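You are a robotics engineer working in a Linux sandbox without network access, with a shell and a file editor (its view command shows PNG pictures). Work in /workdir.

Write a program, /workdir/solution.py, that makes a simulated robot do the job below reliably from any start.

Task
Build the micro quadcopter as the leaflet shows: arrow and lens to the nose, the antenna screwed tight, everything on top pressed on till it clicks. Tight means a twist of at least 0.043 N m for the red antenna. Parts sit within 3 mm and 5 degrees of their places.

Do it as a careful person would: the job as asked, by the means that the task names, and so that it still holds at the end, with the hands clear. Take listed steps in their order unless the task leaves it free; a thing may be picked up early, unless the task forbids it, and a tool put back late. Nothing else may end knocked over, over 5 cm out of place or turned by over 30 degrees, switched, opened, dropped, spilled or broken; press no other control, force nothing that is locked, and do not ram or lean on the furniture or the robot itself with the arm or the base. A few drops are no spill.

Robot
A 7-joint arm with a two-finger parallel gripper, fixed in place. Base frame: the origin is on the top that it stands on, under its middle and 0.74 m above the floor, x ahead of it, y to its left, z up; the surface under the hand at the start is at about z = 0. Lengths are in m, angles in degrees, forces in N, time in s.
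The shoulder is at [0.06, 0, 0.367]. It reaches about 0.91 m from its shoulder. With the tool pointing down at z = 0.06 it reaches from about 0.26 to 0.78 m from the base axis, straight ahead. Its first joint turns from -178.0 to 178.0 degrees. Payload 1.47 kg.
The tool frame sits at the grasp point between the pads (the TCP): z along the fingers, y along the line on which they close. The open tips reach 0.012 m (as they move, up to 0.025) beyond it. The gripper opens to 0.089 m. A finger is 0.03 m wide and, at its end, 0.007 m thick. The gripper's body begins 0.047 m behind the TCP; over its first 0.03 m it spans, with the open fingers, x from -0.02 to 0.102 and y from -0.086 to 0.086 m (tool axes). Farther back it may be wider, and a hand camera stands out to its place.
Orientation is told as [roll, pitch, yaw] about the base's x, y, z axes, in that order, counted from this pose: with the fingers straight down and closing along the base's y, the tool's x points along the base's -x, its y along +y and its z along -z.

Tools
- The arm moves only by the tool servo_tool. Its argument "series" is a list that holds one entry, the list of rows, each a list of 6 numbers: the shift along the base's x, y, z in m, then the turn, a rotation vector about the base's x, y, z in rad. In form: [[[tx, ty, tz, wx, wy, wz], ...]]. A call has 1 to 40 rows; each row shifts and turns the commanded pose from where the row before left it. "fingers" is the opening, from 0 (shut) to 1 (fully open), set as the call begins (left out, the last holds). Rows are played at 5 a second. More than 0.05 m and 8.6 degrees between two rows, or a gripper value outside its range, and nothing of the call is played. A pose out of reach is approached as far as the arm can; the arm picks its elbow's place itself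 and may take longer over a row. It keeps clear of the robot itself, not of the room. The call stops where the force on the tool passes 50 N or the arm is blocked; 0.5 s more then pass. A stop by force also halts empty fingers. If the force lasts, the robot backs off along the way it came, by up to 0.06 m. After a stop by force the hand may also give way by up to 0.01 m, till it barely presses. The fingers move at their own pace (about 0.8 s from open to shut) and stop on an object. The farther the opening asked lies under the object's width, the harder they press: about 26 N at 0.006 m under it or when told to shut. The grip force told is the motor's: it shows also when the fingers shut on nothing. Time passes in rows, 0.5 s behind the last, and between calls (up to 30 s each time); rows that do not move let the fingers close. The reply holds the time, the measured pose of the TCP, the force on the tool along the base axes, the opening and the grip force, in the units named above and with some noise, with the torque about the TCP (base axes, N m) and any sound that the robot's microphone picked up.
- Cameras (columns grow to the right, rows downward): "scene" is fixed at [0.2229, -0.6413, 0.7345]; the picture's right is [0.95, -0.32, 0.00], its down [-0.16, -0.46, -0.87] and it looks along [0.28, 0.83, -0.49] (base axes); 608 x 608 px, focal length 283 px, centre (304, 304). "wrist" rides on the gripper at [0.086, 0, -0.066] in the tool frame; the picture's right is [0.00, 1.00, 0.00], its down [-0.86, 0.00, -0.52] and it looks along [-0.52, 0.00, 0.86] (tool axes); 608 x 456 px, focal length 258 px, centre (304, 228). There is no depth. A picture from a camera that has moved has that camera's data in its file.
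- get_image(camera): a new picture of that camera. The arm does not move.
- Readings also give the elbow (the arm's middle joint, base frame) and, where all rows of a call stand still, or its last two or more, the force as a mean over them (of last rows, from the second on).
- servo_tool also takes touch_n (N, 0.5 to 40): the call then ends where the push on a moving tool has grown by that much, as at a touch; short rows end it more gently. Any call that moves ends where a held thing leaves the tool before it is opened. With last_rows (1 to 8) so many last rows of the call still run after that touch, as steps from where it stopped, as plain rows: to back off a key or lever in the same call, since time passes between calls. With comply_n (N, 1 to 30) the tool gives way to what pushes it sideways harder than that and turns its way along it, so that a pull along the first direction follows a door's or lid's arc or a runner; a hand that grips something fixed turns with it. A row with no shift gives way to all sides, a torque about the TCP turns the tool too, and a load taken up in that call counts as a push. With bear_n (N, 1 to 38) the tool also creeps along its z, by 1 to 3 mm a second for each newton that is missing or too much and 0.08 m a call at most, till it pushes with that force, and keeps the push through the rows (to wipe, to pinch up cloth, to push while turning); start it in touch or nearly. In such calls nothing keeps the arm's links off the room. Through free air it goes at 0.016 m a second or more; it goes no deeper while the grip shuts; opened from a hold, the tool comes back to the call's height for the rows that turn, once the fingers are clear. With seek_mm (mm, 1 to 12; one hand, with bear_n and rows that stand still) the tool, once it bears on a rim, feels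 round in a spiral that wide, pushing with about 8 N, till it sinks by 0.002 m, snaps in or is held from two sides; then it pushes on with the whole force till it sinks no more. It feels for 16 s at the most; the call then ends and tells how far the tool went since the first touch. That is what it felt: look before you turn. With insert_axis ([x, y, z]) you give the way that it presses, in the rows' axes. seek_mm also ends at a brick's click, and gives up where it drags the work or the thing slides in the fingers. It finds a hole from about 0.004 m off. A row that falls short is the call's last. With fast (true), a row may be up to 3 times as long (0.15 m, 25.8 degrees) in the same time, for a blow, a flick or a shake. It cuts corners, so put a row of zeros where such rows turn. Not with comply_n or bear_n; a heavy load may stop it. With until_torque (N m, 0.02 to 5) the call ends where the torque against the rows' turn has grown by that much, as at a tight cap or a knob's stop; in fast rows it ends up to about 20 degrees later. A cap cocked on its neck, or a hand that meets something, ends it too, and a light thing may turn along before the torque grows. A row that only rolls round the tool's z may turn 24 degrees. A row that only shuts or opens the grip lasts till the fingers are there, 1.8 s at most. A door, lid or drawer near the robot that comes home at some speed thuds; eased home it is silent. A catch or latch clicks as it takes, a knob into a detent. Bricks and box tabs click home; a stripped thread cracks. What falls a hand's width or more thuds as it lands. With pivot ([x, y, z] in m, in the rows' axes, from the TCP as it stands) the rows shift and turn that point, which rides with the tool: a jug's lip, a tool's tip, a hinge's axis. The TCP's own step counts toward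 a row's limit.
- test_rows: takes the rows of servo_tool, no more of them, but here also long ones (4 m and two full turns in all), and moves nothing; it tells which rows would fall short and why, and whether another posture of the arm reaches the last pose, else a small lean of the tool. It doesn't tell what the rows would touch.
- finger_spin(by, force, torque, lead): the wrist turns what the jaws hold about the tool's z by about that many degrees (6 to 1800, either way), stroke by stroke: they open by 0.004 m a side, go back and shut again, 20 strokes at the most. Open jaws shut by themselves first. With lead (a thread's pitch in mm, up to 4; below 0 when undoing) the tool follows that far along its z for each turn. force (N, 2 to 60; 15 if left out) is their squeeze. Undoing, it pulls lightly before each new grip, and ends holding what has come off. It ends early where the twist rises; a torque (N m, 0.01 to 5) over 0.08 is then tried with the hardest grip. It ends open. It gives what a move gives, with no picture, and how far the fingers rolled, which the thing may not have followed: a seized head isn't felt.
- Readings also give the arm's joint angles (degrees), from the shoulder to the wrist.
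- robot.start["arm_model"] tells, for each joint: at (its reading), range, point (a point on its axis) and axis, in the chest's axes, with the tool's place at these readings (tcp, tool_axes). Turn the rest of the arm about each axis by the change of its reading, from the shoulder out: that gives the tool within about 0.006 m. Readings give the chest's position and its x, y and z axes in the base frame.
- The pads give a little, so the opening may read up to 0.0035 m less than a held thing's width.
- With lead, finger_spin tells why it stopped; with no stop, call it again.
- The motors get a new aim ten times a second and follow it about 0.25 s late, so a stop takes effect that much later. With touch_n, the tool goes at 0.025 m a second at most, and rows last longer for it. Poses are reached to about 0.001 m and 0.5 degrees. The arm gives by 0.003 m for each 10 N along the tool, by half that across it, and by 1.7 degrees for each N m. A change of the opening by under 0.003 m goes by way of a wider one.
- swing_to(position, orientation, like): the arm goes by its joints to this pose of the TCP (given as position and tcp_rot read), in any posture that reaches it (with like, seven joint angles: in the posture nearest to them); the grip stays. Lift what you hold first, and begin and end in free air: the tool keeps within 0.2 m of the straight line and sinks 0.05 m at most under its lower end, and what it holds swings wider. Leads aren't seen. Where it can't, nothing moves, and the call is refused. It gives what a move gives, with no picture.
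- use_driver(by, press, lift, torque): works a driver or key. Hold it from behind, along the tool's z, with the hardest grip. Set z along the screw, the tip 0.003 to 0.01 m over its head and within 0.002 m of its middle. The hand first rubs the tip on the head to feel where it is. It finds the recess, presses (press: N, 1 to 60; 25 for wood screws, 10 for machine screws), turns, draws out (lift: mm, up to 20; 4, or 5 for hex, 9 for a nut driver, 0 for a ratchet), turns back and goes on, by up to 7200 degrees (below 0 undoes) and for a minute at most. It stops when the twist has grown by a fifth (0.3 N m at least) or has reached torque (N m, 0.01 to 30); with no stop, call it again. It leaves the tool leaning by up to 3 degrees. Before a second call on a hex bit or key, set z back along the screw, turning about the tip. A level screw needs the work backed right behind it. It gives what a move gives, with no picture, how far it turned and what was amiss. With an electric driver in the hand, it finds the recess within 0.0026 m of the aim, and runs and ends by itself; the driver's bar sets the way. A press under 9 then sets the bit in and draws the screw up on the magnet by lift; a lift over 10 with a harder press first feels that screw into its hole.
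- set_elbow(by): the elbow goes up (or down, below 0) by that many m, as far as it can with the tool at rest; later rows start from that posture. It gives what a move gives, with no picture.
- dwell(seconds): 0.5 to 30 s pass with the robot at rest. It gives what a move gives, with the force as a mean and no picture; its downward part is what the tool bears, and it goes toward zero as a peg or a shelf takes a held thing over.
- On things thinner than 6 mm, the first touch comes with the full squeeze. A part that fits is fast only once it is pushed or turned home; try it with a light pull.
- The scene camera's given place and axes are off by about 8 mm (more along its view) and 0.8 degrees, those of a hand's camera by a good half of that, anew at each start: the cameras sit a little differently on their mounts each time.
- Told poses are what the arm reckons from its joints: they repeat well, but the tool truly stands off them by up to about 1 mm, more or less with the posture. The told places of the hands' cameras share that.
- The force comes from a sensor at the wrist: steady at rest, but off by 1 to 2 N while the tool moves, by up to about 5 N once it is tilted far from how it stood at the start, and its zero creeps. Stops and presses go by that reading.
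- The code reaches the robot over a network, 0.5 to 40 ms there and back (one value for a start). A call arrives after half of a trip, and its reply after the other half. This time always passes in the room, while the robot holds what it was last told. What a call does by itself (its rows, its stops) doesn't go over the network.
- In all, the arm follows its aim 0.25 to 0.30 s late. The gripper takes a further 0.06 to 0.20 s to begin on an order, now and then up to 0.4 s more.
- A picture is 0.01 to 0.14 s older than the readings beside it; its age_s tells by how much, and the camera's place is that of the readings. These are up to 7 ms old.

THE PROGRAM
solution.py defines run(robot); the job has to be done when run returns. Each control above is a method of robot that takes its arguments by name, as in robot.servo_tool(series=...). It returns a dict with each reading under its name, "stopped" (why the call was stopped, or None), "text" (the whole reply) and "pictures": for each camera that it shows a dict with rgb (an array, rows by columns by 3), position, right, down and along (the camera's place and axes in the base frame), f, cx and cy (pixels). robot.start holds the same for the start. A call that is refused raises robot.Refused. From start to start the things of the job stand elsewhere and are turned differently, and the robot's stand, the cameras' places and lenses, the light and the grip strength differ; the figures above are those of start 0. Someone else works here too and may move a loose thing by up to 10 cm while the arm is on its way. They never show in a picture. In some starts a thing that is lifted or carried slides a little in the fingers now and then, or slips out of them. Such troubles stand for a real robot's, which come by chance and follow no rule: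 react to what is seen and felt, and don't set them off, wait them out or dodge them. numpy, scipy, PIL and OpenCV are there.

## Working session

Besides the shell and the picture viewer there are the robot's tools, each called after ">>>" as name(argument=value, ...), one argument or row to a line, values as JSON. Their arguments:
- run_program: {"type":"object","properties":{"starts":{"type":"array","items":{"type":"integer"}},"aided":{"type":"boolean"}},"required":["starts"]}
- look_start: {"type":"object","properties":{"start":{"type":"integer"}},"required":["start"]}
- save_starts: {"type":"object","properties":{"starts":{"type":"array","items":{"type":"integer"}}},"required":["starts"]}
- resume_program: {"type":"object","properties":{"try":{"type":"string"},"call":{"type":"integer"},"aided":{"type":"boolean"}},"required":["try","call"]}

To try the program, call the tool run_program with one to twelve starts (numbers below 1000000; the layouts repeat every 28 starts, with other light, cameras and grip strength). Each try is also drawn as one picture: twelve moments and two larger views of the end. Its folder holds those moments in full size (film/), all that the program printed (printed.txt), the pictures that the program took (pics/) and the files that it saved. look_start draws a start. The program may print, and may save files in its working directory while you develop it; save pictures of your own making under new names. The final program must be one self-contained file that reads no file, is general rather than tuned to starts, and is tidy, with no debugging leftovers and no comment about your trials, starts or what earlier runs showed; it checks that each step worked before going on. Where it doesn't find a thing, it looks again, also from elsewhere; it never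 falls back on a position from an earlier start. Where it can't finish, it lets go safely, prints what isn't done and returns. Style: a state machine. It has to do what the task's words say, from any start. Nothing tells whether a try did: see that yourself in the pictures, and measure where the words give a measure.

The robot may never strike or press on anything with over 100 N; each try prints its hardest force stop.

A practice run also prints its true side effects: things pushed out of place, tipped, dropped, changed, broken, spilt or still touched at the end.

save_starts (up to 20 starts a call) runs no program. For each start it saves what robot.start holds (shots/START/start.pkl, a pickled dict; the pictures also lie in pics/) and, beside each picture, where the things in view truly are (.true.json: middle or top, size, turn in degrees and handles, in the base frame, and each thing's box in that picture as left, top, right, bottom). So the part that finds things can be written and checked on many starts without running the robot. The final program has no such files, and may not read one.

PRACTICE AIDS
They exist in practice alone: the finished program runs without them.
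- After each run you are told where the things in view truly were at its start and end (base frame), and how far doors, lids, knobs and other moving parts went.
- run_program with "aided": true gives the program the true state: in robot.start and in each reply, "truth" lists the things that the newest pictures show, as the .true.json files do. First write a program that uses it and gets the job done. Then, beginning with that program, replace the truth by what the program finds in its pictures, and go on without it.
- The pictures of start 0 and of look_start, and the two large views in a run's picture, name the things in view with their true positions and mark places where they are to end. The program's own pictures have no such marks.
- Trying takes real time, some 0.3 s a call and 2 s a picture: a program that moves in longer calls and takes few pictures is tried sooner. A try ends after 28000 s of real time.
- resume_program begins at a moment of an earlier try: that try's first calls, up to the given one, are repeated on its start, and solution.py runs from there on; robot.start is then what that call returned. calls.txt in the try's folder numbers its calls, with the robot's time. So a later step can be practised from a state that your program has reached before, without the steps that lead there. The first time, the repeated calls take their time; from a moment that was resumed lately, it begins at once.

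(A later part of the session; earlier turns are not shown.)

```bash
cd /workdir; cat runs/007_start0/printed.txt | cut -c1-420
```

```text
== green flight controller
at [0.8 0.  0.7] [-0.3, -0.1, -0.1] {}
grip 0.0326 26.4 [-0.2, -0.2, 0.1] {'mean force': [-0.26, -0.12, -0.04]}
[ 0.  -0.5 11. ] cmd 10.6 [-0.4  0.  -0.1] [0.03, -0.06, 0.0] 0.0326 {}
[ 0.1 -0.2  9.6] cmd 9.6 [ 0.1  0.3 -0.6] [-0.01, 0.01, 0.0] 0.0326 {}
[ 0.1 -0.4  8.6] cmd 8.6 [ 0.   0.2 -0.2] [0.01, 0.0, -0.01] 0.0326 {}
[-0.1 -0.3  7.4] cmd 7.6 [-0.4 -0.1 -0.5] [0.06, -0.07, 0.0] 0.0326 {}
[ 0.2 -0.1  5.2] cmd 5.6 [-0.2  0.1 -0.1] [0.03, -0.03, 0.0] 0.0326 {}
[-0.1 -0.1  4.2] cmd 3.6 [-0.1  0.3 -0.3] [-0.01, -0.02, 0.01] 0.0326 {}
[0.1 0.  3.3] cmd 2.6 [-0.1  0.4 -0.4] [-0.02, -0.02, 0.01] 0.0326 {}
[0.1 0.  2. ] cmd 1.6 [-0.1  0.  -0.4] [0.03, -0.01, 0.01] 0.0326 {}
[0.2 0.  1. ] cmd 0.6 [ 0.1 -0.2 -0.4] [0.06, 0.02, 0.0] 0.0326 {}
[ 0.3 -0.1  0.2] cmd -0.4 [-0.2 -0.3  0.4] [0.03, -0.04, 0.0] 0.0326 {}
[ 0.3 -0.1  0.2] cmd -1.4 [-0.9 -1.1  2.5] [0.08, -0.05, 0.0] 0.0326 {}
[ 0.3 -0.1  0.2] cmd -2.4 [-1.6 -1.8  5. ] [0.05, -0.04, 0.01] 0.0326 {}
[ 0.4 -0.1  0.1] cmd -3.4 [-2.6 -2.6  7.7] [0.08, -0.05, 0.01] 0.0326 {}
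[ 0.4 -0.1  0.1] cmd -4.4 [-3.4 -3.4 10.1] [0.1, -0.06, 0.02] 0.0326 {}
[ 0.4 -0.1  0.1] cmd -5.4 [-4.6 -4.2 12.7] [0.1, -0.1, 0.0] 0.0326 {}
[ 0.4 -0.1 -0.1] cmd -6.4 [-5.2 -4.6 15.1] [0.05, -0.08, 0.0] 0.0326 {}
[ 0.5 -0.1 -0.1] cmd -7.4 [-6.  -5.3 18. ] [0.01, -0.03, 0.0] 0.0326 {}
[ 0.5 -0.1 -0.2] cmd -8.4 [-6.6 -6.1 20.5] [-0.01, 0.05, 0.01] 0.0326 {}
[ 0.6  0.  -0.2] cmd -9.4 [-7.3 -6.8 23.1] [-0.02, 0.1, 0.01] 0.0326 {}
 pull [ 0.6  0.  -0.2] [-6.4 -5.8 20.5] {}
 pull [ 0.6  0.  -0.2] [-4.6 -4.2 14.7] {}
 pull [ 0.6  0.  -0.2] [-3.4 -3.6 12.9] {}
 pull [ 0.6  0.  -0.2] [-2.6 -2.5  7.7] {}
 pull [ 0.6  0.  -0.2] [-1.6 -1.6  5.5] {}
 pull [ 0.5  0.  -0.2] [ 0.  -0.3  0.3] {}
 pull [0.3 0.  1.7] [-0.2  0.3 -0.2] {}
[{'name': 'green flight controller', 'centre': [0.375, 0.28, 0.044], 'size': [0.033, 0.033, 0.013], 'yaw': 0.0, 'tilt': 0, 'foot_top_z': [0.037, 0.051]}, {'name': 'carbon frame', 'centre': [0.375, 0.28, 0.042], 'size': [0.121, 0.116, 0.032], 'yaw': 0.0, 'tilt': 0, 'foot_top_z': [0.026, 0.058]}]
== blue camera
at [0.2 0.  0.4] [-0.2, 0.0, 0.6] {}
grip 0.019 26.3 [-0.2, -0.2, 0.0] {'mean force': [-0.02, -0.28, 0.35]}
[ 0.4 -0.2  6.2] cmd 5.7 [ 0.  -0.3 -0.2] [0.04, -0.04, 0.01] 0.019 {}
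[ 0.3 -0.3  5.1] cmd 4.7 [ 0.1  0.1 -0.3] [-0.01, -0.03, 0.01] 0.019 {}
[ 0.3 -0.8  4.3] cmd 3.7 [-0.1 -0.8  1. ] [0.0, -0.04, 0.01] 0.019 {}
[ 0.4 -1.   3.9] cmd 2.7 [-0.3 -1.4  1.9] [0.01, -0.06, 0.02] 0.019 {}
[-0.1 -1.2  1.6] cmd 1.7 [ 0.6  0.1 -0.6] [-0.04, 0.02, 0.0] 0.019 {}
[ 0.  -0.8  1.3] cmd 0.7 [-0.2 -2.8 -0.1] [-0.03, -0.02, 0.04] 0.019 {}
[ 0.2 -0.7  0.9] cmd -0.3 [ 0.1 -1.5  1.4] [-0.07, -0.04, 0.02] 0.019 {}
[ 0.  -1.5 -0.2] cmd -1.3 [-1.6 -4.4  4.9] [-0.02, -0.08, 0.03] 0.019 {'heard': 'snap'}
[ 0.  -1.6 -0.2] cmd -2.3 [-2.2 -4.2  6.6] [-0.01, -0.07, 0.01] 0.019 {}
[ 0.  -1.6 -0.2] cmd -3.3 [-3.1 -4.8  9.5] [-0.02, -0.06, 0.01] 0.019 {}
[ 0.1 -1.6 -0.2] cmd -4.3 [-3.8 -5.5 12. ] [-0.04, -0.02, 0.01] 0.019 {}
[ 0.1 -1.5 -0.2] cmd -5.3 [-2.9 -6.7 14.3] [-0.04, 0.01, 0.04] 0.019 {}
[ 0.1 -1.5 -0.3] cmd -6.3 [-3.7 -7.3 16.8] [-0.07, 0.04, 0.04] 0.019 {}
[ 0.1 -1.5 -0.3] cmd -7.3 [-4.7 -8.2 19.8] [-0.04, 0.03, 0.05] 0.019 {}
[ 0.2 -1.5 -0.3] cmd -8.3 [-5.5 -8.7 22.6] [-0.08, 0.06, 0.05] 0.019 {}
 pull [ 0.2 -1.5 -0.3] [-4.5 -6.9 17.4] {}
 pull [ 0.2 -1.5 -0.3] [-3.3 -6.1 14.4] {}
 pull [ 0.2 -1.5 -0.2] [-2.5 -5.5 11.7] {}
 pull [ 0.1 -1.5 -0.2] [-0.8 -4.1  6.2] {}
 pull [ 0.1 -1.5 -0.2] [ 0.1 -3.5  3.4] {}
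 pull [ 0.  -1.4  0.2] [-0.7 -2.5 -0.8] {}
 pull [ 0.3 -1.4  1.1] [-0.2 -2.7 -2.8] {}
[{'name': 'blue camera', 'centre': [0.375, 0.229, 0.047], 'size': [0.019, 0.028, 0.019], 'yaw': -1.0, 'tilt': 0, 'foot_top_z': [0.037, 0.056]}, {'name': 'carbon frame', 'centre': [0.375, 0.28, 0.042], 'size': [0.121, 0.116, 0.032], 'yaw': 0.0, 'tilt': 0, 'foot_top_z': [0.026, 0.058]}]
== yellow cover
at [-0.3 -0.2  0.4] [0.0, 0.0, -0.3] {}
grip 0.0384 25.8 [-0.2, 0.2, 0.0] {'mean force': [-0.32, 0.1, 0.05]}
[ 0.5 -0.9 14.1] cmd 14.0 [0.4 0.1 0. ] [-0.02, -0.01, 0.01] 0.0384 {}
[ 0.5 -0.6 13.1] cmd 13.0 [ 0.3 -0.3  0.4] [0.03, -0.03, 0.02] 0.0384 {}
[ 0.5 -0.8 12. ] cmd 12.0 [ 0.3 -0.3  0.2] [0.03, -0.02, 0.01] 0.0384 {}
[ 0.3 -0.8 11. ] cmd 11.0 [0.1 0.  0.6] [0.0, 0.0, 0.0] 0.0384 {}
[ 0.7 -0.9  9.8] cmd 9.0 [ 0.1 -0.2 -0.1] [0.01, -0.05, 0.01] 0.0384 {}
[ 0.2 -0.7  7.7] cmd 7.0 [ 0.3 -0.4  0. ] [0.05, -0.01, 0.0] 0.0384 {}
[ 0.4 -0.9  5.2] cmd 5.0 [ 0.6 -0.2  0.3] [0.02, 0.02, 0.01] 0.0384 {}
[ 0.4 -1.1  3.2] cmd 3.0 [ 0.3 -0.1 -0.1] [-0.01, -0.02, 0.01] 0.0384 {}
[ 0.6 -1.   2.3] cmd 2.0 [ 0.  -0.1 -0.3] [0.01, -0.05, 0.01] 0.0384 {}
[ 0.8 -0.9  2. ] cmd 1.0 [-0.1 -0.2  1.8] [-0.03, -0.05, 0.02] 0.0384 {}
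[ 0.3 -0.8  0.9] cmd -0.0 [-0.2  0.2  1.3] [-0.06, 0.04, 0.0] 0.0384 {'heard': 'snap'}
[ 0.3 -0.7  0.8] cmd -1.0 [-0.5 -0.1  3.4] [-0.14, 0.04, -0.01] 0.0384 {}
[ 0.4 -0.5  0.6] cmd -2.0 [-1.3 -0.6  5.7] [-0.21, 0.06, -0.03] 0.0384 {}
[ 0.4 -0.5  0.6] cmd -3.0 [-2.2 -1.3  8.9] [-0.26, 0.08, -0.03] 0.0384 {}
[ 0.5 -0.5  0.6] cmd -4.0 [-3.  -2.  11.5] [-0.27, 0.09, -0.02] 0.0384 {}
[ 0.5 -0.5  0.6] cmd -5.0 [-3.9 -2.7 14.4] [-0.29, 0.08, -0.01] 0.0384 {}
[ 0.6 -0.4  0.6] cmd -6.0 [-4.8 -3.5 16.7] [-0.29, 0.08, 0.0] 0.0384 {}
[ 0.7 -0.4  0.6] cmd -7.0 [-5.6 -4.4 19.3] [-0.29, 0.12, 0.01] 0.0384 {}
[ 0.7 -0.4  0.5] cmd -8.0 [-6.4 -5.1 21.8] [-0.29, 0.14, 0.01] 0.0384 {}
[ 0.7 -0.4  0.5] cmd -9.0 [-7.2 -5.9 24.5] [-0.26, 0.16, 0.02] 0.0384 {}
 pull [ 0.7 -0.4  0.5] [-6.6 -5.3 22. ] {}
 pull [ 0.7 -0.4  0.5] [-4.8 -4.  16.9] {}
 pull [ 0.7 -0.4  0.5] [-4.  -3.4 14.1] {}
 pull [ 0.6 -0.4  0.5] [-2.2 -2.   8.9] {}
 pull [ 0.6 -0.4  0.5] [-1.5 -1.2  6.4] {}
 pull [ 0.6 -0.5  0.6] [0.1 0.1 1.3] {}
 pull [ 0.3 -1.   2.1] [ 0.1 -0.2 -0.4] {}
[{'name': 'yellow cover', 'centre': [0.375, 0.28, 0.05], 'size': [0.039, 0.063, 0.026], 'yaw': 0.0, 'tilt': 0, 'foot_top_z': [0.037, 0.063]}, {'name': 'carbon frame', 'centre': [0.375, 0.28, 0.042], 'size': [0.121, 0.116, 0.032], 'yaw': 0.0, 'tilt': 0, 'foot_top_z': [0.026, 0.058]}]
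== slim purple battery
at [ 0.8 -1.6  1.2] [-1.3, -2.6, 2.7] {}
grip 0.0167 25.8 [-0.2, 0.3, 3.4] {'mean force': [-0.8, 0.3, 3.22]}
[ 0.3 -0.7  7.4] cmd 7.0 [-0.1 -0.2  0.1] [0.06, -0.05, 0.01] 0.0167 {}
[ 0.5 -0.4  6.2] cmd 6.0 [0.1 0.  0.1] [0.03, -0.02, 0.0] 0.0167 {}
[ 0.6 -0.4  5.1] cmd 5.0 [0.  0.2 0. ] [0.05, -0.01, 0.01] 0.0167 {}
[ 0.6 -0.5  5.2] cmd 4.0 [ 0.   0.3 -0.1] [0.03, -0.02, 0.01] 0.0167 {}
[ 0.7 -0.5  3.3] cmd 2.0 [-0.4  0.3  4.1] [-0.05, 0.01, 0.0] 0.0167 {'heard': 'snap'}
[ 0.5 -0.3  2.7] cmd 1.0 [-2.1  2.4  2.8] [0.05, 0.02, -0.01] 0.0167 {}
[ 0.4 -0.2  2.7] cmd -0.0 [-1.   1.5  4.8] [-0.03, 0.09, 0.01] 0.0167 {}
[ 0.5 -0.2  2.7] cmd -1.0 [-3.2  1.2  8. ] [-0.02, 0.14, -0.01] 0.0167 {}
[ 0.5 -0.2  2.7] cmd -2.0 [-2.7 -0.1 10.2] [-0.05, 0.13, 0.01] 0.0167 {}
[ 0.6 -0.1  2.7] cmd -3.0 [-3.2 -0.7 12.8] [-0.08, 0.19, 0.01] 0.0167 {}
[ 0.7 -0.1  2.6] cmd -4.0 [-4.1 -1.3 15.3] [-0.12, 0.19, 0.01] 0.0167 {}
[ 0.8 -0.1  2.6] cmd -5.0 [-4.8 -2.  17.9] [-0.13, 0.23, 0.02] 0.0167 {}
[0.9 0.  2.6] cmd -6.0 [-5.6 -2.6 20.3] [-0.17, 0.24, 0.02] 0.0167 {}
[0.9 0.1 2.6] cmd -7.0 [-6.5 -3.2 23.2] [-0.2, 0.23, 0.02] 0.0167 {}
 pull [1.  0.1 2.6] [-5.8 -2.7 20.6] {}
 pull [0.9 0.1 2.6] [-4.3 -1.3 15.4] {}
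 pull [0.9 0.1 2.6] [-3.5 -0.7 12.7] {}
 pull [0.9 0.1 2.6] [-2.   0.7  7.4] {}
 pull [0.8 0.1 2.7] [-1.2  1.6  5. ] {}
 pull [ 0.7 -0.2  2.8] [0.2 2.6 0.5] {}
 pull [ 0.3 -0.6  3.2] [ 0.6  3.1 -1.5] {}
[{'name': 'slim purple battery', 'centre': [0.375, 0.28, 0.066], 'size': [0.017, 0.058, 0.019], 'yaw': 180.0, 'tilt': 0, 'foot_top_z': [0.057, 0.076]}, {'name': 'carbon frame', 'centre': [0.375, 0.28, 0.042], 'size': [0.121, 0.116, 0.032], 'yaw': 0.0, 'tilt': 0, 'foot_top_z': [0.026, 0.058]}]
== red antenna
at [ 1.2 -0.6  1.2] [-0.3, -0.2, 0.4] {}
grip 0.0177 26.3 [0.1, -0.1, 0.0] {'mean force': [0.04, -0.13, 0.21]}
[ 0.5 -1.1  8.4] cmd 7.0 [ 0.3  0.2 -0.1] [0.02, -0.01, 0.01] 0.0177 {}
[ 0.8 -0.9  7.7] cmd 6.0 [0.6 0.1 0.1] [0.08, 0.03, 0.01] 0.0177 {}
[ 0.9 -0.5  7.2] cmd 5.0 [0.2 0.7 1.5] [0.06, 0.0, 0.01] 0.0177 {}
[ 0.6 -0.5  6.9] cmd 4.0 [0.3 1.1 3.6] [0.11, 0.02, 0.0] 0.0177 {}
[0.4 0.4 4.3] cmd 2.0 [0.  3.  2.7] [0.05, -0.01, 0.02] 0.0177 {}
[0.5 0.5 4.2] cmd 1.0 [-1.5  1.6  4.7] [0.08, 0.0, 0.01] 0.0177 {}
[0.5 0.5 4.2] cmd -0.0 [-2.5  0.7  7.2] [0.03, 0.02, 0.0] 0.0177 {}
clock: 188.3
position: [0.3756, 0.3267, 0.114]
tcp_rot: [0.4, -0.5, 90.1]
force: [-0.3, -0.5, -0.2]
mean force: [-0.15, -0.31, -0.05]
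moment: [0.08, -0.04, 0.0]
grip_width: 0.0265
finger_force: 0.2
joint angles: [74.4, 22.3, -27.3, 131.4, 21.5, 30.3, 120.0]
elbow: [0.125, 0.1418, 0.6199]
chest position: [0.0, -0.0002, 0.3671]
chest axes: [[1.0, 0.0, 0.0], [0.0, 1.0, 0.0], [0.0, 0.0, 1.0]]
fingers rolled: 720.0
strokes: 5 [ 0.6 -0.3  3.5]
clock: 244.2
position: [0.3753, 0.3267, 0.1139]
tcp_rot: [-0.5, -0.8, 154.6]
force: [0.0, -0.5, 0.4]
mean force: [-0.02, -0.55, 0.24]
moment: [0.09, -0.01, 0.0]
grip_width: 0.0272
finger_force: 0.1
joint angles: [54.2, 19.7, -8.0, 132.3, 7.7, 28.2, 65.3]
elbow: [0.1519, 0.116, 0.6249]
chest position: [0.0, -0.0002, 0.3671]
chest axes: [[1.0, 0.0, 0.0], [0.0, 1.0, 0.0], [0.0, 0.0, 1.0]]
fingers rolled: 672.0
strokes: 6
stopped: the twist at the wrist rose to the torque asked for [ 0.3 -0.3  3.4]
clock: 255.6
position: [0.3751, 0.3265, 0.1136]
tcp_rot: [-0.6, -0.8, 153.9]
force: [-0.4, -0.6, 0.5]
mean force: [-0.55, -0.71, 0.54]
moment: [0.1, -0.07, 0.0]
grip_width: 0.0265
finger_force: 0.1
joint angles: [54.1, 19.7, -7.9, 132.4, 7.6, 28.0, 66.1]
elbow: [0.1521, 0.1151, 0.625]
chest position: [0.0, -0.0002, 0.3671]
chest axes: [[1.0, 0.0, 0.0], [0.0, 1.0, 0.0], [0.0, 0.0, 1.0]]
fingers rolled: 1.0
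strokes: 2
stopped: the twist at the wrist rose to the torque asked for [ 0.1 -0.5  3.1]
[{'name': 'red antenna', 'centre': [0.376, 0.327, 0.072], 'size': [0.018, 0.018, 0.059], 'yaw': 46.0, 'tilt': 0, 'foot_top_z': [0.042, 0.101]}, {'name': 'carbon frame', 'centre': [0.376, 0.28, 0.042], 'size': [0.121, 0.116, 0.032], 'yaw': 0.0, 'tilt': 0, 'foot_top_z': [0.026, 0.058]}]
== white duct
at [-0.3  1.3  0.3] [-0.1, -0.2, 0.4] {}
grip 0.0564 25.5 [-0.1, -0.6, 0.6] {'mean force': [-0.13, -0.59, 0.75]}
[ 0.4  1.3 22.1] cmd 22.0 [-0.3 -0.3  0. ] [0.06, -0.03, 0.01] 0.0564 {}
[ 0.5  1.3 21.1] cmd 21.0 [-0.5 -0.8 -0.1] [0.14, -0.06, 0.01] 0.0564 {}
[ 0.1  0.1 20.1] cmd 20.0 [-0.3 -0.2  0. ] [0.06, -0.02, 0.0] 0.0564 {}
[ 0.3  1.3 18.9] cmd 19.0 [-0.4 -0.3  0.4] [0.07, -0.04, 0.0] 0.0564 {}
[ 0.4  1.1 17.9] cmd 17.0 [ 0.1 -0.2  0.1] [0.05, 0.02, 0.01] 0.0564 {}
[ 0.4  0.8 15. ] cmd 15.0 [-0.3 -0.4 -0.1] [0.08, -0.04, 0.01] 0.0564 {}
[ 0.2  0.7 12.6] cmd 13.0 [-0.3 -0.4  0. ] [0.07, -0.03, 0.0] 0.0564 {}
[ 0.3  0.6 11.9] cmd 11.0 [ 0.  -0.5  0.4] [0.02, -0.03, 0.0] 0.0564 {}
[0.2 0.7 9.4] cmd 9.0 [-0.3 -0.8  0. ] [0.11, -0.04, 0.0] 0.0564 {}
[0.2 0.6 7. ] cmd 7.0 [ 0.  -0.6  0.1] [0.09, 0.0, 0.0] 0.0564 {}
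[0.4 0.2 5. ] cmd 5.0 [ 0.1 -0.6  0.8] [0.01, 0.0, 0.0] 0.0564 {}
[0.2 0.2 2.8] cmd 3.0 [ 0.  -0.6 -0.1] [0.01, -0.04, -0.01] 0.0564 {}
[0.3 0.3 1.7] cmd 2.0 [-0.1 -0.7  0. ] [0.06, -0.02, 0.0] 0.0564 {}
[0.4 0.4 1.3] cmd 1.0 [-0.2 -0.7  1.6] [0.04, 0.01, 0.0] 0.0564 {}
[0.3 0.4 1.2] cmd -0.0 [ 1.4 -1.3  2.6] [0.04, 0.0, 0.0] 0.0564 {}
[0.3 0.2 0.4] cmd -1.0 [ 0.7 -1.5  4.1] [-0.02, 0.03, 0.02] 0.0564 {'heard': 'snap'}
[0.3 0.3 0.4] cmd -2.0 [-1.  -3.   6.6] [-0.02, 0.0, 0.03] 0.0564 {}
[0.3 0.4 0.4] cmd -3.0 [-1.2 -2.4  8.4] [-0.02, 0.02, 0.02] 0.0564 {}
[0.4 0.4 0.4] cmd -4.0 [-2.1 -2.7 10.8] [-0.06, 0.02, 0.02] 0.0564 {}
[0.4 0.4 0.4] cmd -5.0 [-1.2 -3.8 12.6] [-0.07, 0.1, 0.05] 0.0564 {}
[0.5 0.4 0.3] cmd -6.0 [-2.4 -4.3 15.1] [-0.09, 0.07, 0.05] 0.0564 {}
[0.5 0.5 0.3] cmd -7.0 [-3.2 -5.  17.6] [-0.08, 0.11, 0.05] 0.0564 {}
[0.6 0.5 0.3] cmd -8.0 [-4.  -5.4 20.1] [-0.13, 0.12, 0.05] 0.0564 {}
[0.6 0.5 0.2] cmd -9.0 [-5.1 -6.  22.5] [-0.13, 0.12, 0.05] 0.0564 {}
 pull [0.6 0.5 0.3] [-4.4 -5.5 20.3] {}
 pull [0.6 0.5 0.3] [-2.6 -4.4 15.3] {}
 pull [0.6 0.5 0.3] [-1.9 -3.7 12.7] {}
 pull [0.5 0.5 0.4] [-0.4 -2.6  7.8] {}
 pull [0.5 0.4 0.4] [ 0.7 -1.6  5.3] {}
 pull [-0.1  0.4  0.4] [ 1.5 -0.9  0.3] {}
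 pull [-0.1  0.4  0.5] [ 0.4 -2.2 -1.6] {}
[{'name': 'white duct', 'centre': [0.187, 0.154, 0.029], 'size': [0.058, 0.057, 0.022], 'yaw': 162.0, 'tilt': 0, 'foot_top_z': [0.018, 0.04]}, {'name': 'white duct', 'centre': [0.115, 0.376, 0.029], 'size': [0.058, 0.057, 0.022], 'yaw': -124.0, 'tilt': 0, 'foot_top_z': [0.018, 0.04]}, {'name': 'white duct', 'centre': [0.425, 0.238, 0.048], 'size': [0.058, 0.057, 0.022], 'yaw': 180.0, 'tilt': 0, 'foot_top_z': [0.037, 
== white duct
at [0.6 1.  0.3] [-0.2, -0.4, 0.5] {}
grip 0.0564 25.5 [-0.3, -0.4, 0.0] {'mean force': [-0.36, -0.39, 0.23]}
[ 0.1  1.2 22.8] cmd 22.0 [-0.4  0.2 -0.2] [0.04, -0.08, 0.0] 0.0564 {}
[ 0.2  1.2 21.6] cmd 21.0 [-0.3 -0.1 -0.4] [0.08, -0.07, 0.01] 0.0564 {}
[ 0.1  1.4 20.6] cmd 20.0 [-0.2 -0.2 -0.3] [0.1, -0.04, 0.0] 0.0564 {}
[ 0.1  1.1 19.5] cmd 19.0 [ 0.  -0.1 -0.6] [0.09, -0.02, 0.0] 0.0564 {}
[-0.1  1.3 17.5] cmd 17.0 [-0.3  0.1 -0.2] [0.05, -0.07, 0.0] 0.0564 {}
[ 0.2  1.3 15. ] cmd 15.0 [-0.3 -0.1 -0.7] [0.08, -0.06, 0.01] 0.0564 {}
[ 0.2  1.2 14.2] cmd 13.0 [-0.4  0.2 -0.5] [0.04, -0.07, 0.0] 0.0564 {}
[ 0.2  0.9 11.7] cmd 11.0 [-0.2 -0.6 -0.1] [0.09, -0.01, 0.0] 0.0564 {}
[0.3 1.2 9.1] cmd 9.0 [-0.3  0.5 -0.3] [-0.01, -0.07, -0.01] 0.0564 {}
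[0.  1.1 8.3] cmd 7.0 [-0.4 -0.1 -0.2] [0.09, -0.07, 0.0] 0.0564 {}
[0.2 1.  5.9] cmd 5.0 [-0.2 -0.3 -0.6] [0.09, -0.03, -0.01] 0.0564 {}
[0.1 0.8 3.6] cmd 3.0 [-0.7 -1.2 -0.2] [0.07, -0.03, 0.0] 0.0564 {}
[0.1 0.9 2.5] cmd 2.0 [-0.2 -0.9  0.1] [0.04, -0.01, 0.0] 0.0564 {}
[0.  0.9 1.6] cmd 1.0 [-0.5 -0.6  0. ] [0.07, -0.03, 0.0] 0.0564 {}
[0.  0.4 1. ] cmd -0.0 [-0.1 -0.1  0.4] [-0.07, 0.03, 0.01] 0.0564 {'heard': 'snap'}
[0.  0.3 0.6] cmd -1.0 [-1.2 -2.4  3.1] [-0.14, 0.04, -0.01] 0.0564 {}
[0.  0.4 0.6] cmd -2.0 [-1.3 -2.4  3.2] [-0.14, 0.02, -0.01] 0.0564 {}
[0.1 0.4 0.6] cmd -3.0 [-2.2 -3.3  6.1] [-0.15, 0.02, -0.01] 0.0564 {}
[0.2 0.5 0.6] cmd -4.0 [-2.8 -4.   8.7] [-0.18, 0.03, -0.02] 0.0564 {}
[0.2 0.5 0.6] cmd -5.0 [-3.6 -5.1 11.3] [-0.18, 0.03, -0.02] 0.0564 {}
[0.3 0.5 0.5] cmd -6.0 [-3.5 -4.1 12.7] [-0.25, 0.08, -0.03] 0.0564 {}
[0.3 0.5 0.5] cmd -7.0 [-4.3 -4.9 15.4] [-0.25, 0.05, -0.04] 0.0564 {}
[0.4 0.5 0.5] cmd -8.0 [-5.1 -5.7 17.8] [-0.29, 0.06, -0.04] 0.0564 {}
[0.4 0.5 0.5] cmd -9.0 [-5.7 -6.6 20.4] [-0.3, 0.07, -0.04] 0.0564 {}
[0.8 0.6 0.3] cmd -10.0 [-6.6 -7.4 22.9] [-0.31, 0.06, -0.04] 0.0564 {}
 pull [0.8 0.6 0.3] [-6.  -6.7 20.5] {}
 pull [0.8 0.6 0.3] [-5.3 -6.1 17.9] {}
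 pull [0.8 0.6 0.4] [-3.9 -4.3 13.1] {}
 pull [0.8 0.5 0.4] [-3.3 -3.6 10.5] {}
 pull [0.8 0.5 0.5] [-2.  -1.9  5.4] {}
 pull [0.8 0.4 0.5] [-1.1 -1.2  2.8] {}
 pull [0.5 0.3 1.1] [ 0.1 -0.2 -1.6] {}
[{'name': 'white duct', 'centre': [0.187, 0.154, 0.029], 'size': [0.058, 0.057, 0.022], 'yaw': 162.0, 'tilt': 0, 'foot_top_z': [0.018, 0.04]}, {'name': 'white duct', 'centre': [0.115, 0.376, 0.029], 'size': [0.058, 0.057, 0.022], 'yaw': -124.0, 'tilt': 0, 'foot_top_z': [0.018, 0.04]}, {'name': 'white duct', 'centre': [0.425, 0.238, 0.048], 'size': [0.058, 0.057, 0.022], 'yaw': 180.0, 'tilt': 0, 'foot_top_z': [0.037, 
== green propeller
at [0.2 0.9 0.4] [-0.3, -0.8, -0.3] {}
grip 0.0119 26.1 [-0.4, -0.5, 0.2] {'mean force': [-0.4, -0.48, 0.15]}
stopped stopped in row 6: the held thing left the tool; the commanded pose is now the measured one
[0.9 0.9 8.9] cmd 8.0 [-0.5  0.   0. ] [0.07, -0.09, 0.01] 0.0 {}
[0.7 0.8 7.9] cmd 7.0 [-0.3 -0.2 -0.1] [0.09, -0.07, -0.01] 0.0 {}
[0.8 1.  6.7] cmd 6.0 [-0.3 -0.5  0. ] [0.14, -0.07, 0.0] 0.0 {}
[0.8 0.9 5.5] cmd 5.0 [-0.4  0.  -0.2] [0.07, -0.09, -0.01] 0.0 {}
[1.  1.1 3.7] cmd 3.0 [-0.2 -0.1  0. ] [0.08, -0.05, 0.01] 0.0 {}
[1.  1.  2.7] cmd 2.0 [-0.2  0.1 -0.2] [0.06, -0.05, 0.0] 0.0 {}
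[1.2 1.1 2.3] cmd 1.0 [-0.4 -0.2  1. ] [0.05, -0.04, 0.0] 0.0 {}
[1.2 1.1 2.2] cmd 0.0 [-0.9 -0.4  2.1] [0.05, -0.06, 0.0] 0.0 {}
[1.2 1.2 2.1] cmd -1.0 [-1.5 -1.   4.4] [0.04, -0.01, 0.01] 0.0 {}
[1.2 1.2 2. ] cmd -2.0 [-0.2 -0.3  5.7] [0.02, -0.03, 0.0] 0.0 {}
[1.2 1.2 2. ] cmd -3.0 [-1.1 -0.7  8. ] [-0.01, -0.02, 0.0] 0.0 {}
[1.2 1.2 1.9] cmd -4.0 [-1.8 -1.6 10.7] [0.01, 0.04, 0.0] 0.0 {}
[1.3 1.2 1.8] cmd -5.0 [-2.9 -2.1 13.1] [-0.04, 0.02, 0.0] 0.0 {}
[1.7 1.2 1.8] cmd -6.0 [-3.6 -2.7 15.6] [-0.05, 0.02, 0.0] 0.0 {}
[2.  0.8 1.7] cmd -7.0 [-4.1 -3.4 17.5] [-0.05, 0.06, -0.01] 0.0 {}
[2.2 0.8 1.7] cmd -8.0 [-4.3 -4.4 19.8] [-0.07, 0.06, 0.0] 0.0 {}
[2.8 0.9 1.4] cmd -9.0 [-4.7 -5.2 21.9] [-0.04, 0.07, 0.01] 0.0 {}
[3.5 1.  1.7] cmd -10.0 [-4.7 -5.5 23.7] [-0.08, 0.09, 0.01] 0.0 {}
 pull [2.9 1.2 1.6] [-4.1 -4.8 19.9] {}
 pull [2.5 1.2 1.6] [-4.4 -3.8 18.2] {}
 pull [1.8 1.1 1.6] [-3.9 -3.2 15.7] {}
 pull [1.4 1.1 1.7] [-3.1 -1.8 11.2] {}
 pull [1.3 1.1 1.7] [-1.7 -1.3  8.3] {}
 pull [1.3 1.1 1.9] [0.1 0.  3.5] {}
 pull [0.9 1.2 2.2] [0.9 0.7 1.6] {}
[{'name': 'green propeller', 'centre': [0.348, 0.107, 0.007], 'size': [0.049, 0.012, 0.013], 'yaw': -30.0, 'tilt': 0, 'foot_top_z': [0.0, 0.013]}, {'name': 'green propeller', 'centre': [0.472, 0.353, 0.024], 'size': [0.049, 0.012, 0.013], 'yaw': -140.0, 'tilt': 90, 'foot_top_z': [0.016, 0.032]}, {'name': 'carbon frame', 'centre': [0.375, 0.28, 0.042], 'size': [0.121, 0.116, 0.032], 'yaw': 0.0, 'tilt': 0, 'foot_top_z'
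```

```bash
cd /workdir; ls; ls dev runs; wc -l dev/*.py; cat dev/base.py
```

```text
dev
pics
runs
shots
solution.py
start0
tmp
dev:
base.py
fitmodel.py
geo.py
mont.py
shapes.py

runs:
003_start5
004_start0
005_start0
006_start0
007_start0
   99 dev/base.py
   43 dev/fitmodel.py
  103 dev/geo.py
   27 dev/mont.py
   31 dev/shapes.py
  303 total
import numpy as np, pickle, time
from scipy.spatial.transform import Rotation as Rot
R0=np.diag([-1.,1,-1])
def rot_of(r): return Rot.from_euler('xyz',r['tcp_rot'],degrees=True).as_matrix()@R0
def rpy_of(R): return Rot.from_matrix(R@R0).as_euler('xyz',degrees=True)
def Rz(a): return Rot.from_euler('z',a,degrees=True).as_matrix()
def Ry(a): return Rot.from_euler('y',a,degrees=True).as_matrix()
def Rx(a): return Rot.from_euler('x',a,degrees=True).as_matrix()
CAM_P=np.array([0.086,0,-0.066]); CAM_R=np.array([[0,1,0],[-0.856,0,-0.517],[-0.517,0,0.856]]).T
class Arm:
    def __init__(s,robot):
        s.robot=robot; s.last=robot.start; s.p=np.array(s.last['position']); s.R=rot_of(s.last); s.log=[]
    def note(s,r,tag=''):
        s.last=r; s.p=np.array(r['position']); s.R=rot_of(r)
        return r
    def rows(s,p,R,step=0.045,ang=8):
        d=np.array(p)-s.p; w=Rot.from_matrix(R@s.R.T).as_rotvec()
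        n=max(1,int(np.ceil(max(np.linalg.norm(d)/step,np.degrees(np.linalg.norm(w))/ang))))
        return [list(np.r_[d,w]/n)]*n
    def go(s,p,R=None,step=0.045,ang=8,**k):
        R=s.R if R is None else R
        rows=s.rows(p,R,step,ang)
        while rows:
            r=s.note(s.robot.servo_tool(series=[rows[:40]],**k)); rows=rows[40:]
            if r['stopped']: print('stopped',r['stopped']); break
        return r
    def look(s,tag='',cam='wrist'):
        r=s.robot.get_image(camera=cam)
        s.log.append((tag,r)); return r
    def save(s,name='log.pkl'):
        pickle.dump(s.log,open(name,'wb'))
def cam_pose(eye,along,down):
    a=np.array(along,float); a/=np.linalg.norm(a); d=np.array(down,float); d-=a*(a@d); d/=np.linalg.norm(d)
    Rc=np.array([np.cross(d,a),d,a]).T
    R=Rc@CAM_R.T
    u,_,v=np.linalg.svd(R); R=u@v
    return np.array(eye)-R@CAM_P,R
class Kin:
    def __init__(s,start):
        m=start['arm_model']; c=np.array(start['chest position']); A=np.array(start['chest axes']).T
        s.at=np.array(m['at']); s.range=np.array(m['range'])
        s.pt=np.array(m['point'])@A.T+c; s.ax=np.array(m['axis'])@A.T; s.ax/=np.linalg.norm(s.ax,axis=1)[:,None]
        s.p=A@m['tcp']+c; s.R=Rot.from_matrix(A@np.array(m['tool_axes']).T).as_matrix()
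    def fk(s,q):
        R=np.eye(3); t=np.zeros(3); P=[];A=[]
        E=Rot.from_rotvec(s.ax*np.radians(np.array(q)-s.at)[:,None]).as_matrix()
        for i in range(7):
            P.append(R@s.pt[i]+t); A.append(R@s.ax[i])
            t=t+R@(s.pt[i]-E[i]@s.pt[i]); R=R@E[i]
        return R@s.p+t,R@s.R,np.array(P),np.array(A)
    def ik(s,p,R):
        az=np.degrees(np.arctan2(p[1],p[0]-0.06)); yaw=np.degrees(np.arctan2(-R[1,0],-R[0,0]))
        q=np.array([az,10,0,100,0,70,(az-yaw)%360-180.])
        for it in range(60):
            pp,RR,P,A=s.fk(q)
            e=np.r_[p-pp,0.3*Rot.from_matrix(R@RR.T).as_rotvec()]
            if np.linalg.norm(e)<1e-5: break
            J=np.vstack([np.cross(A,pp-P).T,0.3*A.T]); J[:,2]=0
            d=J.T@np.linalg.solve(J@J.T+1e-4*np.eye(6),e); d=np.degrees(d); d*=min(1,20/abs(d).max()); q+=d
        q[6]=(q[6]+180)%360-180
        return q,np.linalg.norm(e)<1e-3 and (q>s.range[:,0]).all() and (q<s.range[:,1]).all()
def tip_z(w): return 0.012+np.sqrt(0.055**2-(w/2-0.009)**2)-0.042039
def grid(x,y,z,s=0.008):
    return np.stack(np.meshgrid(*[np.linspace(a,b,max(2,int(np.ceil((b-a)/s))+1)) for a,b in (x,y,z)]),-1).reshape(-1,3)
def hand_pts(w):
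    t=tip_z(w); P=[]
    for sg in (-1,1):
        P.append(grid((-.015,.015),(w/2,w/2+.01),(t-.04,t))*[1,sg,1])
        P.append(grid((-.015,.015),(w/2,w/2+.04),(t-.07,t-.04))*[1,sg,1])
    P.append(grid((-.02,.102),(-.04,.04),(-.08,-.047)))
    P.append(grid((-.045,.11),(-.06,.06),(-.16,-.08),0.02))
    return np.vstack(P)
def truth_clear(p,R,w,things):
    P=hand_pts(w)@R.T+p; d=P[:,2].min()-0.018
    for t in things:
        if 'board' in t['name']: continue
        Q=(P-t['centre'])@Rz(t['yaw'])
        if 'leaflet' in t['name']:
            d=min(d,np.maximum(np.maximum(abs(Q[:,0])-.21,(-Q[:,1]-.0965+.364*P[:,2])*.94),P[:,2]-.265).min())
        else:
            e=abs(Q)-np.array(t['size'])/2
            if t['tilt']>1: e=(np.linalg.norm(Q,axis=1)-np.linalg.norm(t['size'])/2)[:,None]
            d=min(d,e.max(1).min())
    d=min(d,(abs(P-[0,0,0.05])-[0.2,0.2,0.05]).max(1).min())
    return d
def split(R):
    z=R[:,2]; ax=np.cross([0,0,-1.],z); n=np.linalg.norm(ax)
    tv=ax/n*np.arctan2(n,-z[2]) if n>1e-9 else np.zeros(3)
    M=Rot.from_rotvec(-tv).as_matrix()@R@R0
    return tv,np.degrees(np.arctan2(M[1,0],M[0,0]))
def azim(p): return np.degrees(np.arctan2(p[1],p[0]-.06))
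def rows2(s,p,R,step=0.045,ang=8):
    t0,y0=split(s.R); t1,y1=split(R)
    y0=azim(s.p)+(y0-azim(s.p))%360; y1=azim(p)+(y1-azim(p))%360
    d=np.array(p)-s.p
    n=max(1,int(np.ceil(max(np.linalg.norm(d)/step,(abs(y1-y0)+np.degrees(np.linalg.norm(t1-t0)))/ang))))
    Rs=[Rot.from_rotvec(t0+(t1-t0)*u).as_matrix()@Rz(y0+(y1-y0)*u)@R0 for u in np.linspace(0,1,n+1)]
    return [list(np.r_[d/n,Rot.from_matrix(b@a.T).as_rotvec()]) for a,b in zip(Rs,Rs[1:])]
Arm.rows=rows2
```

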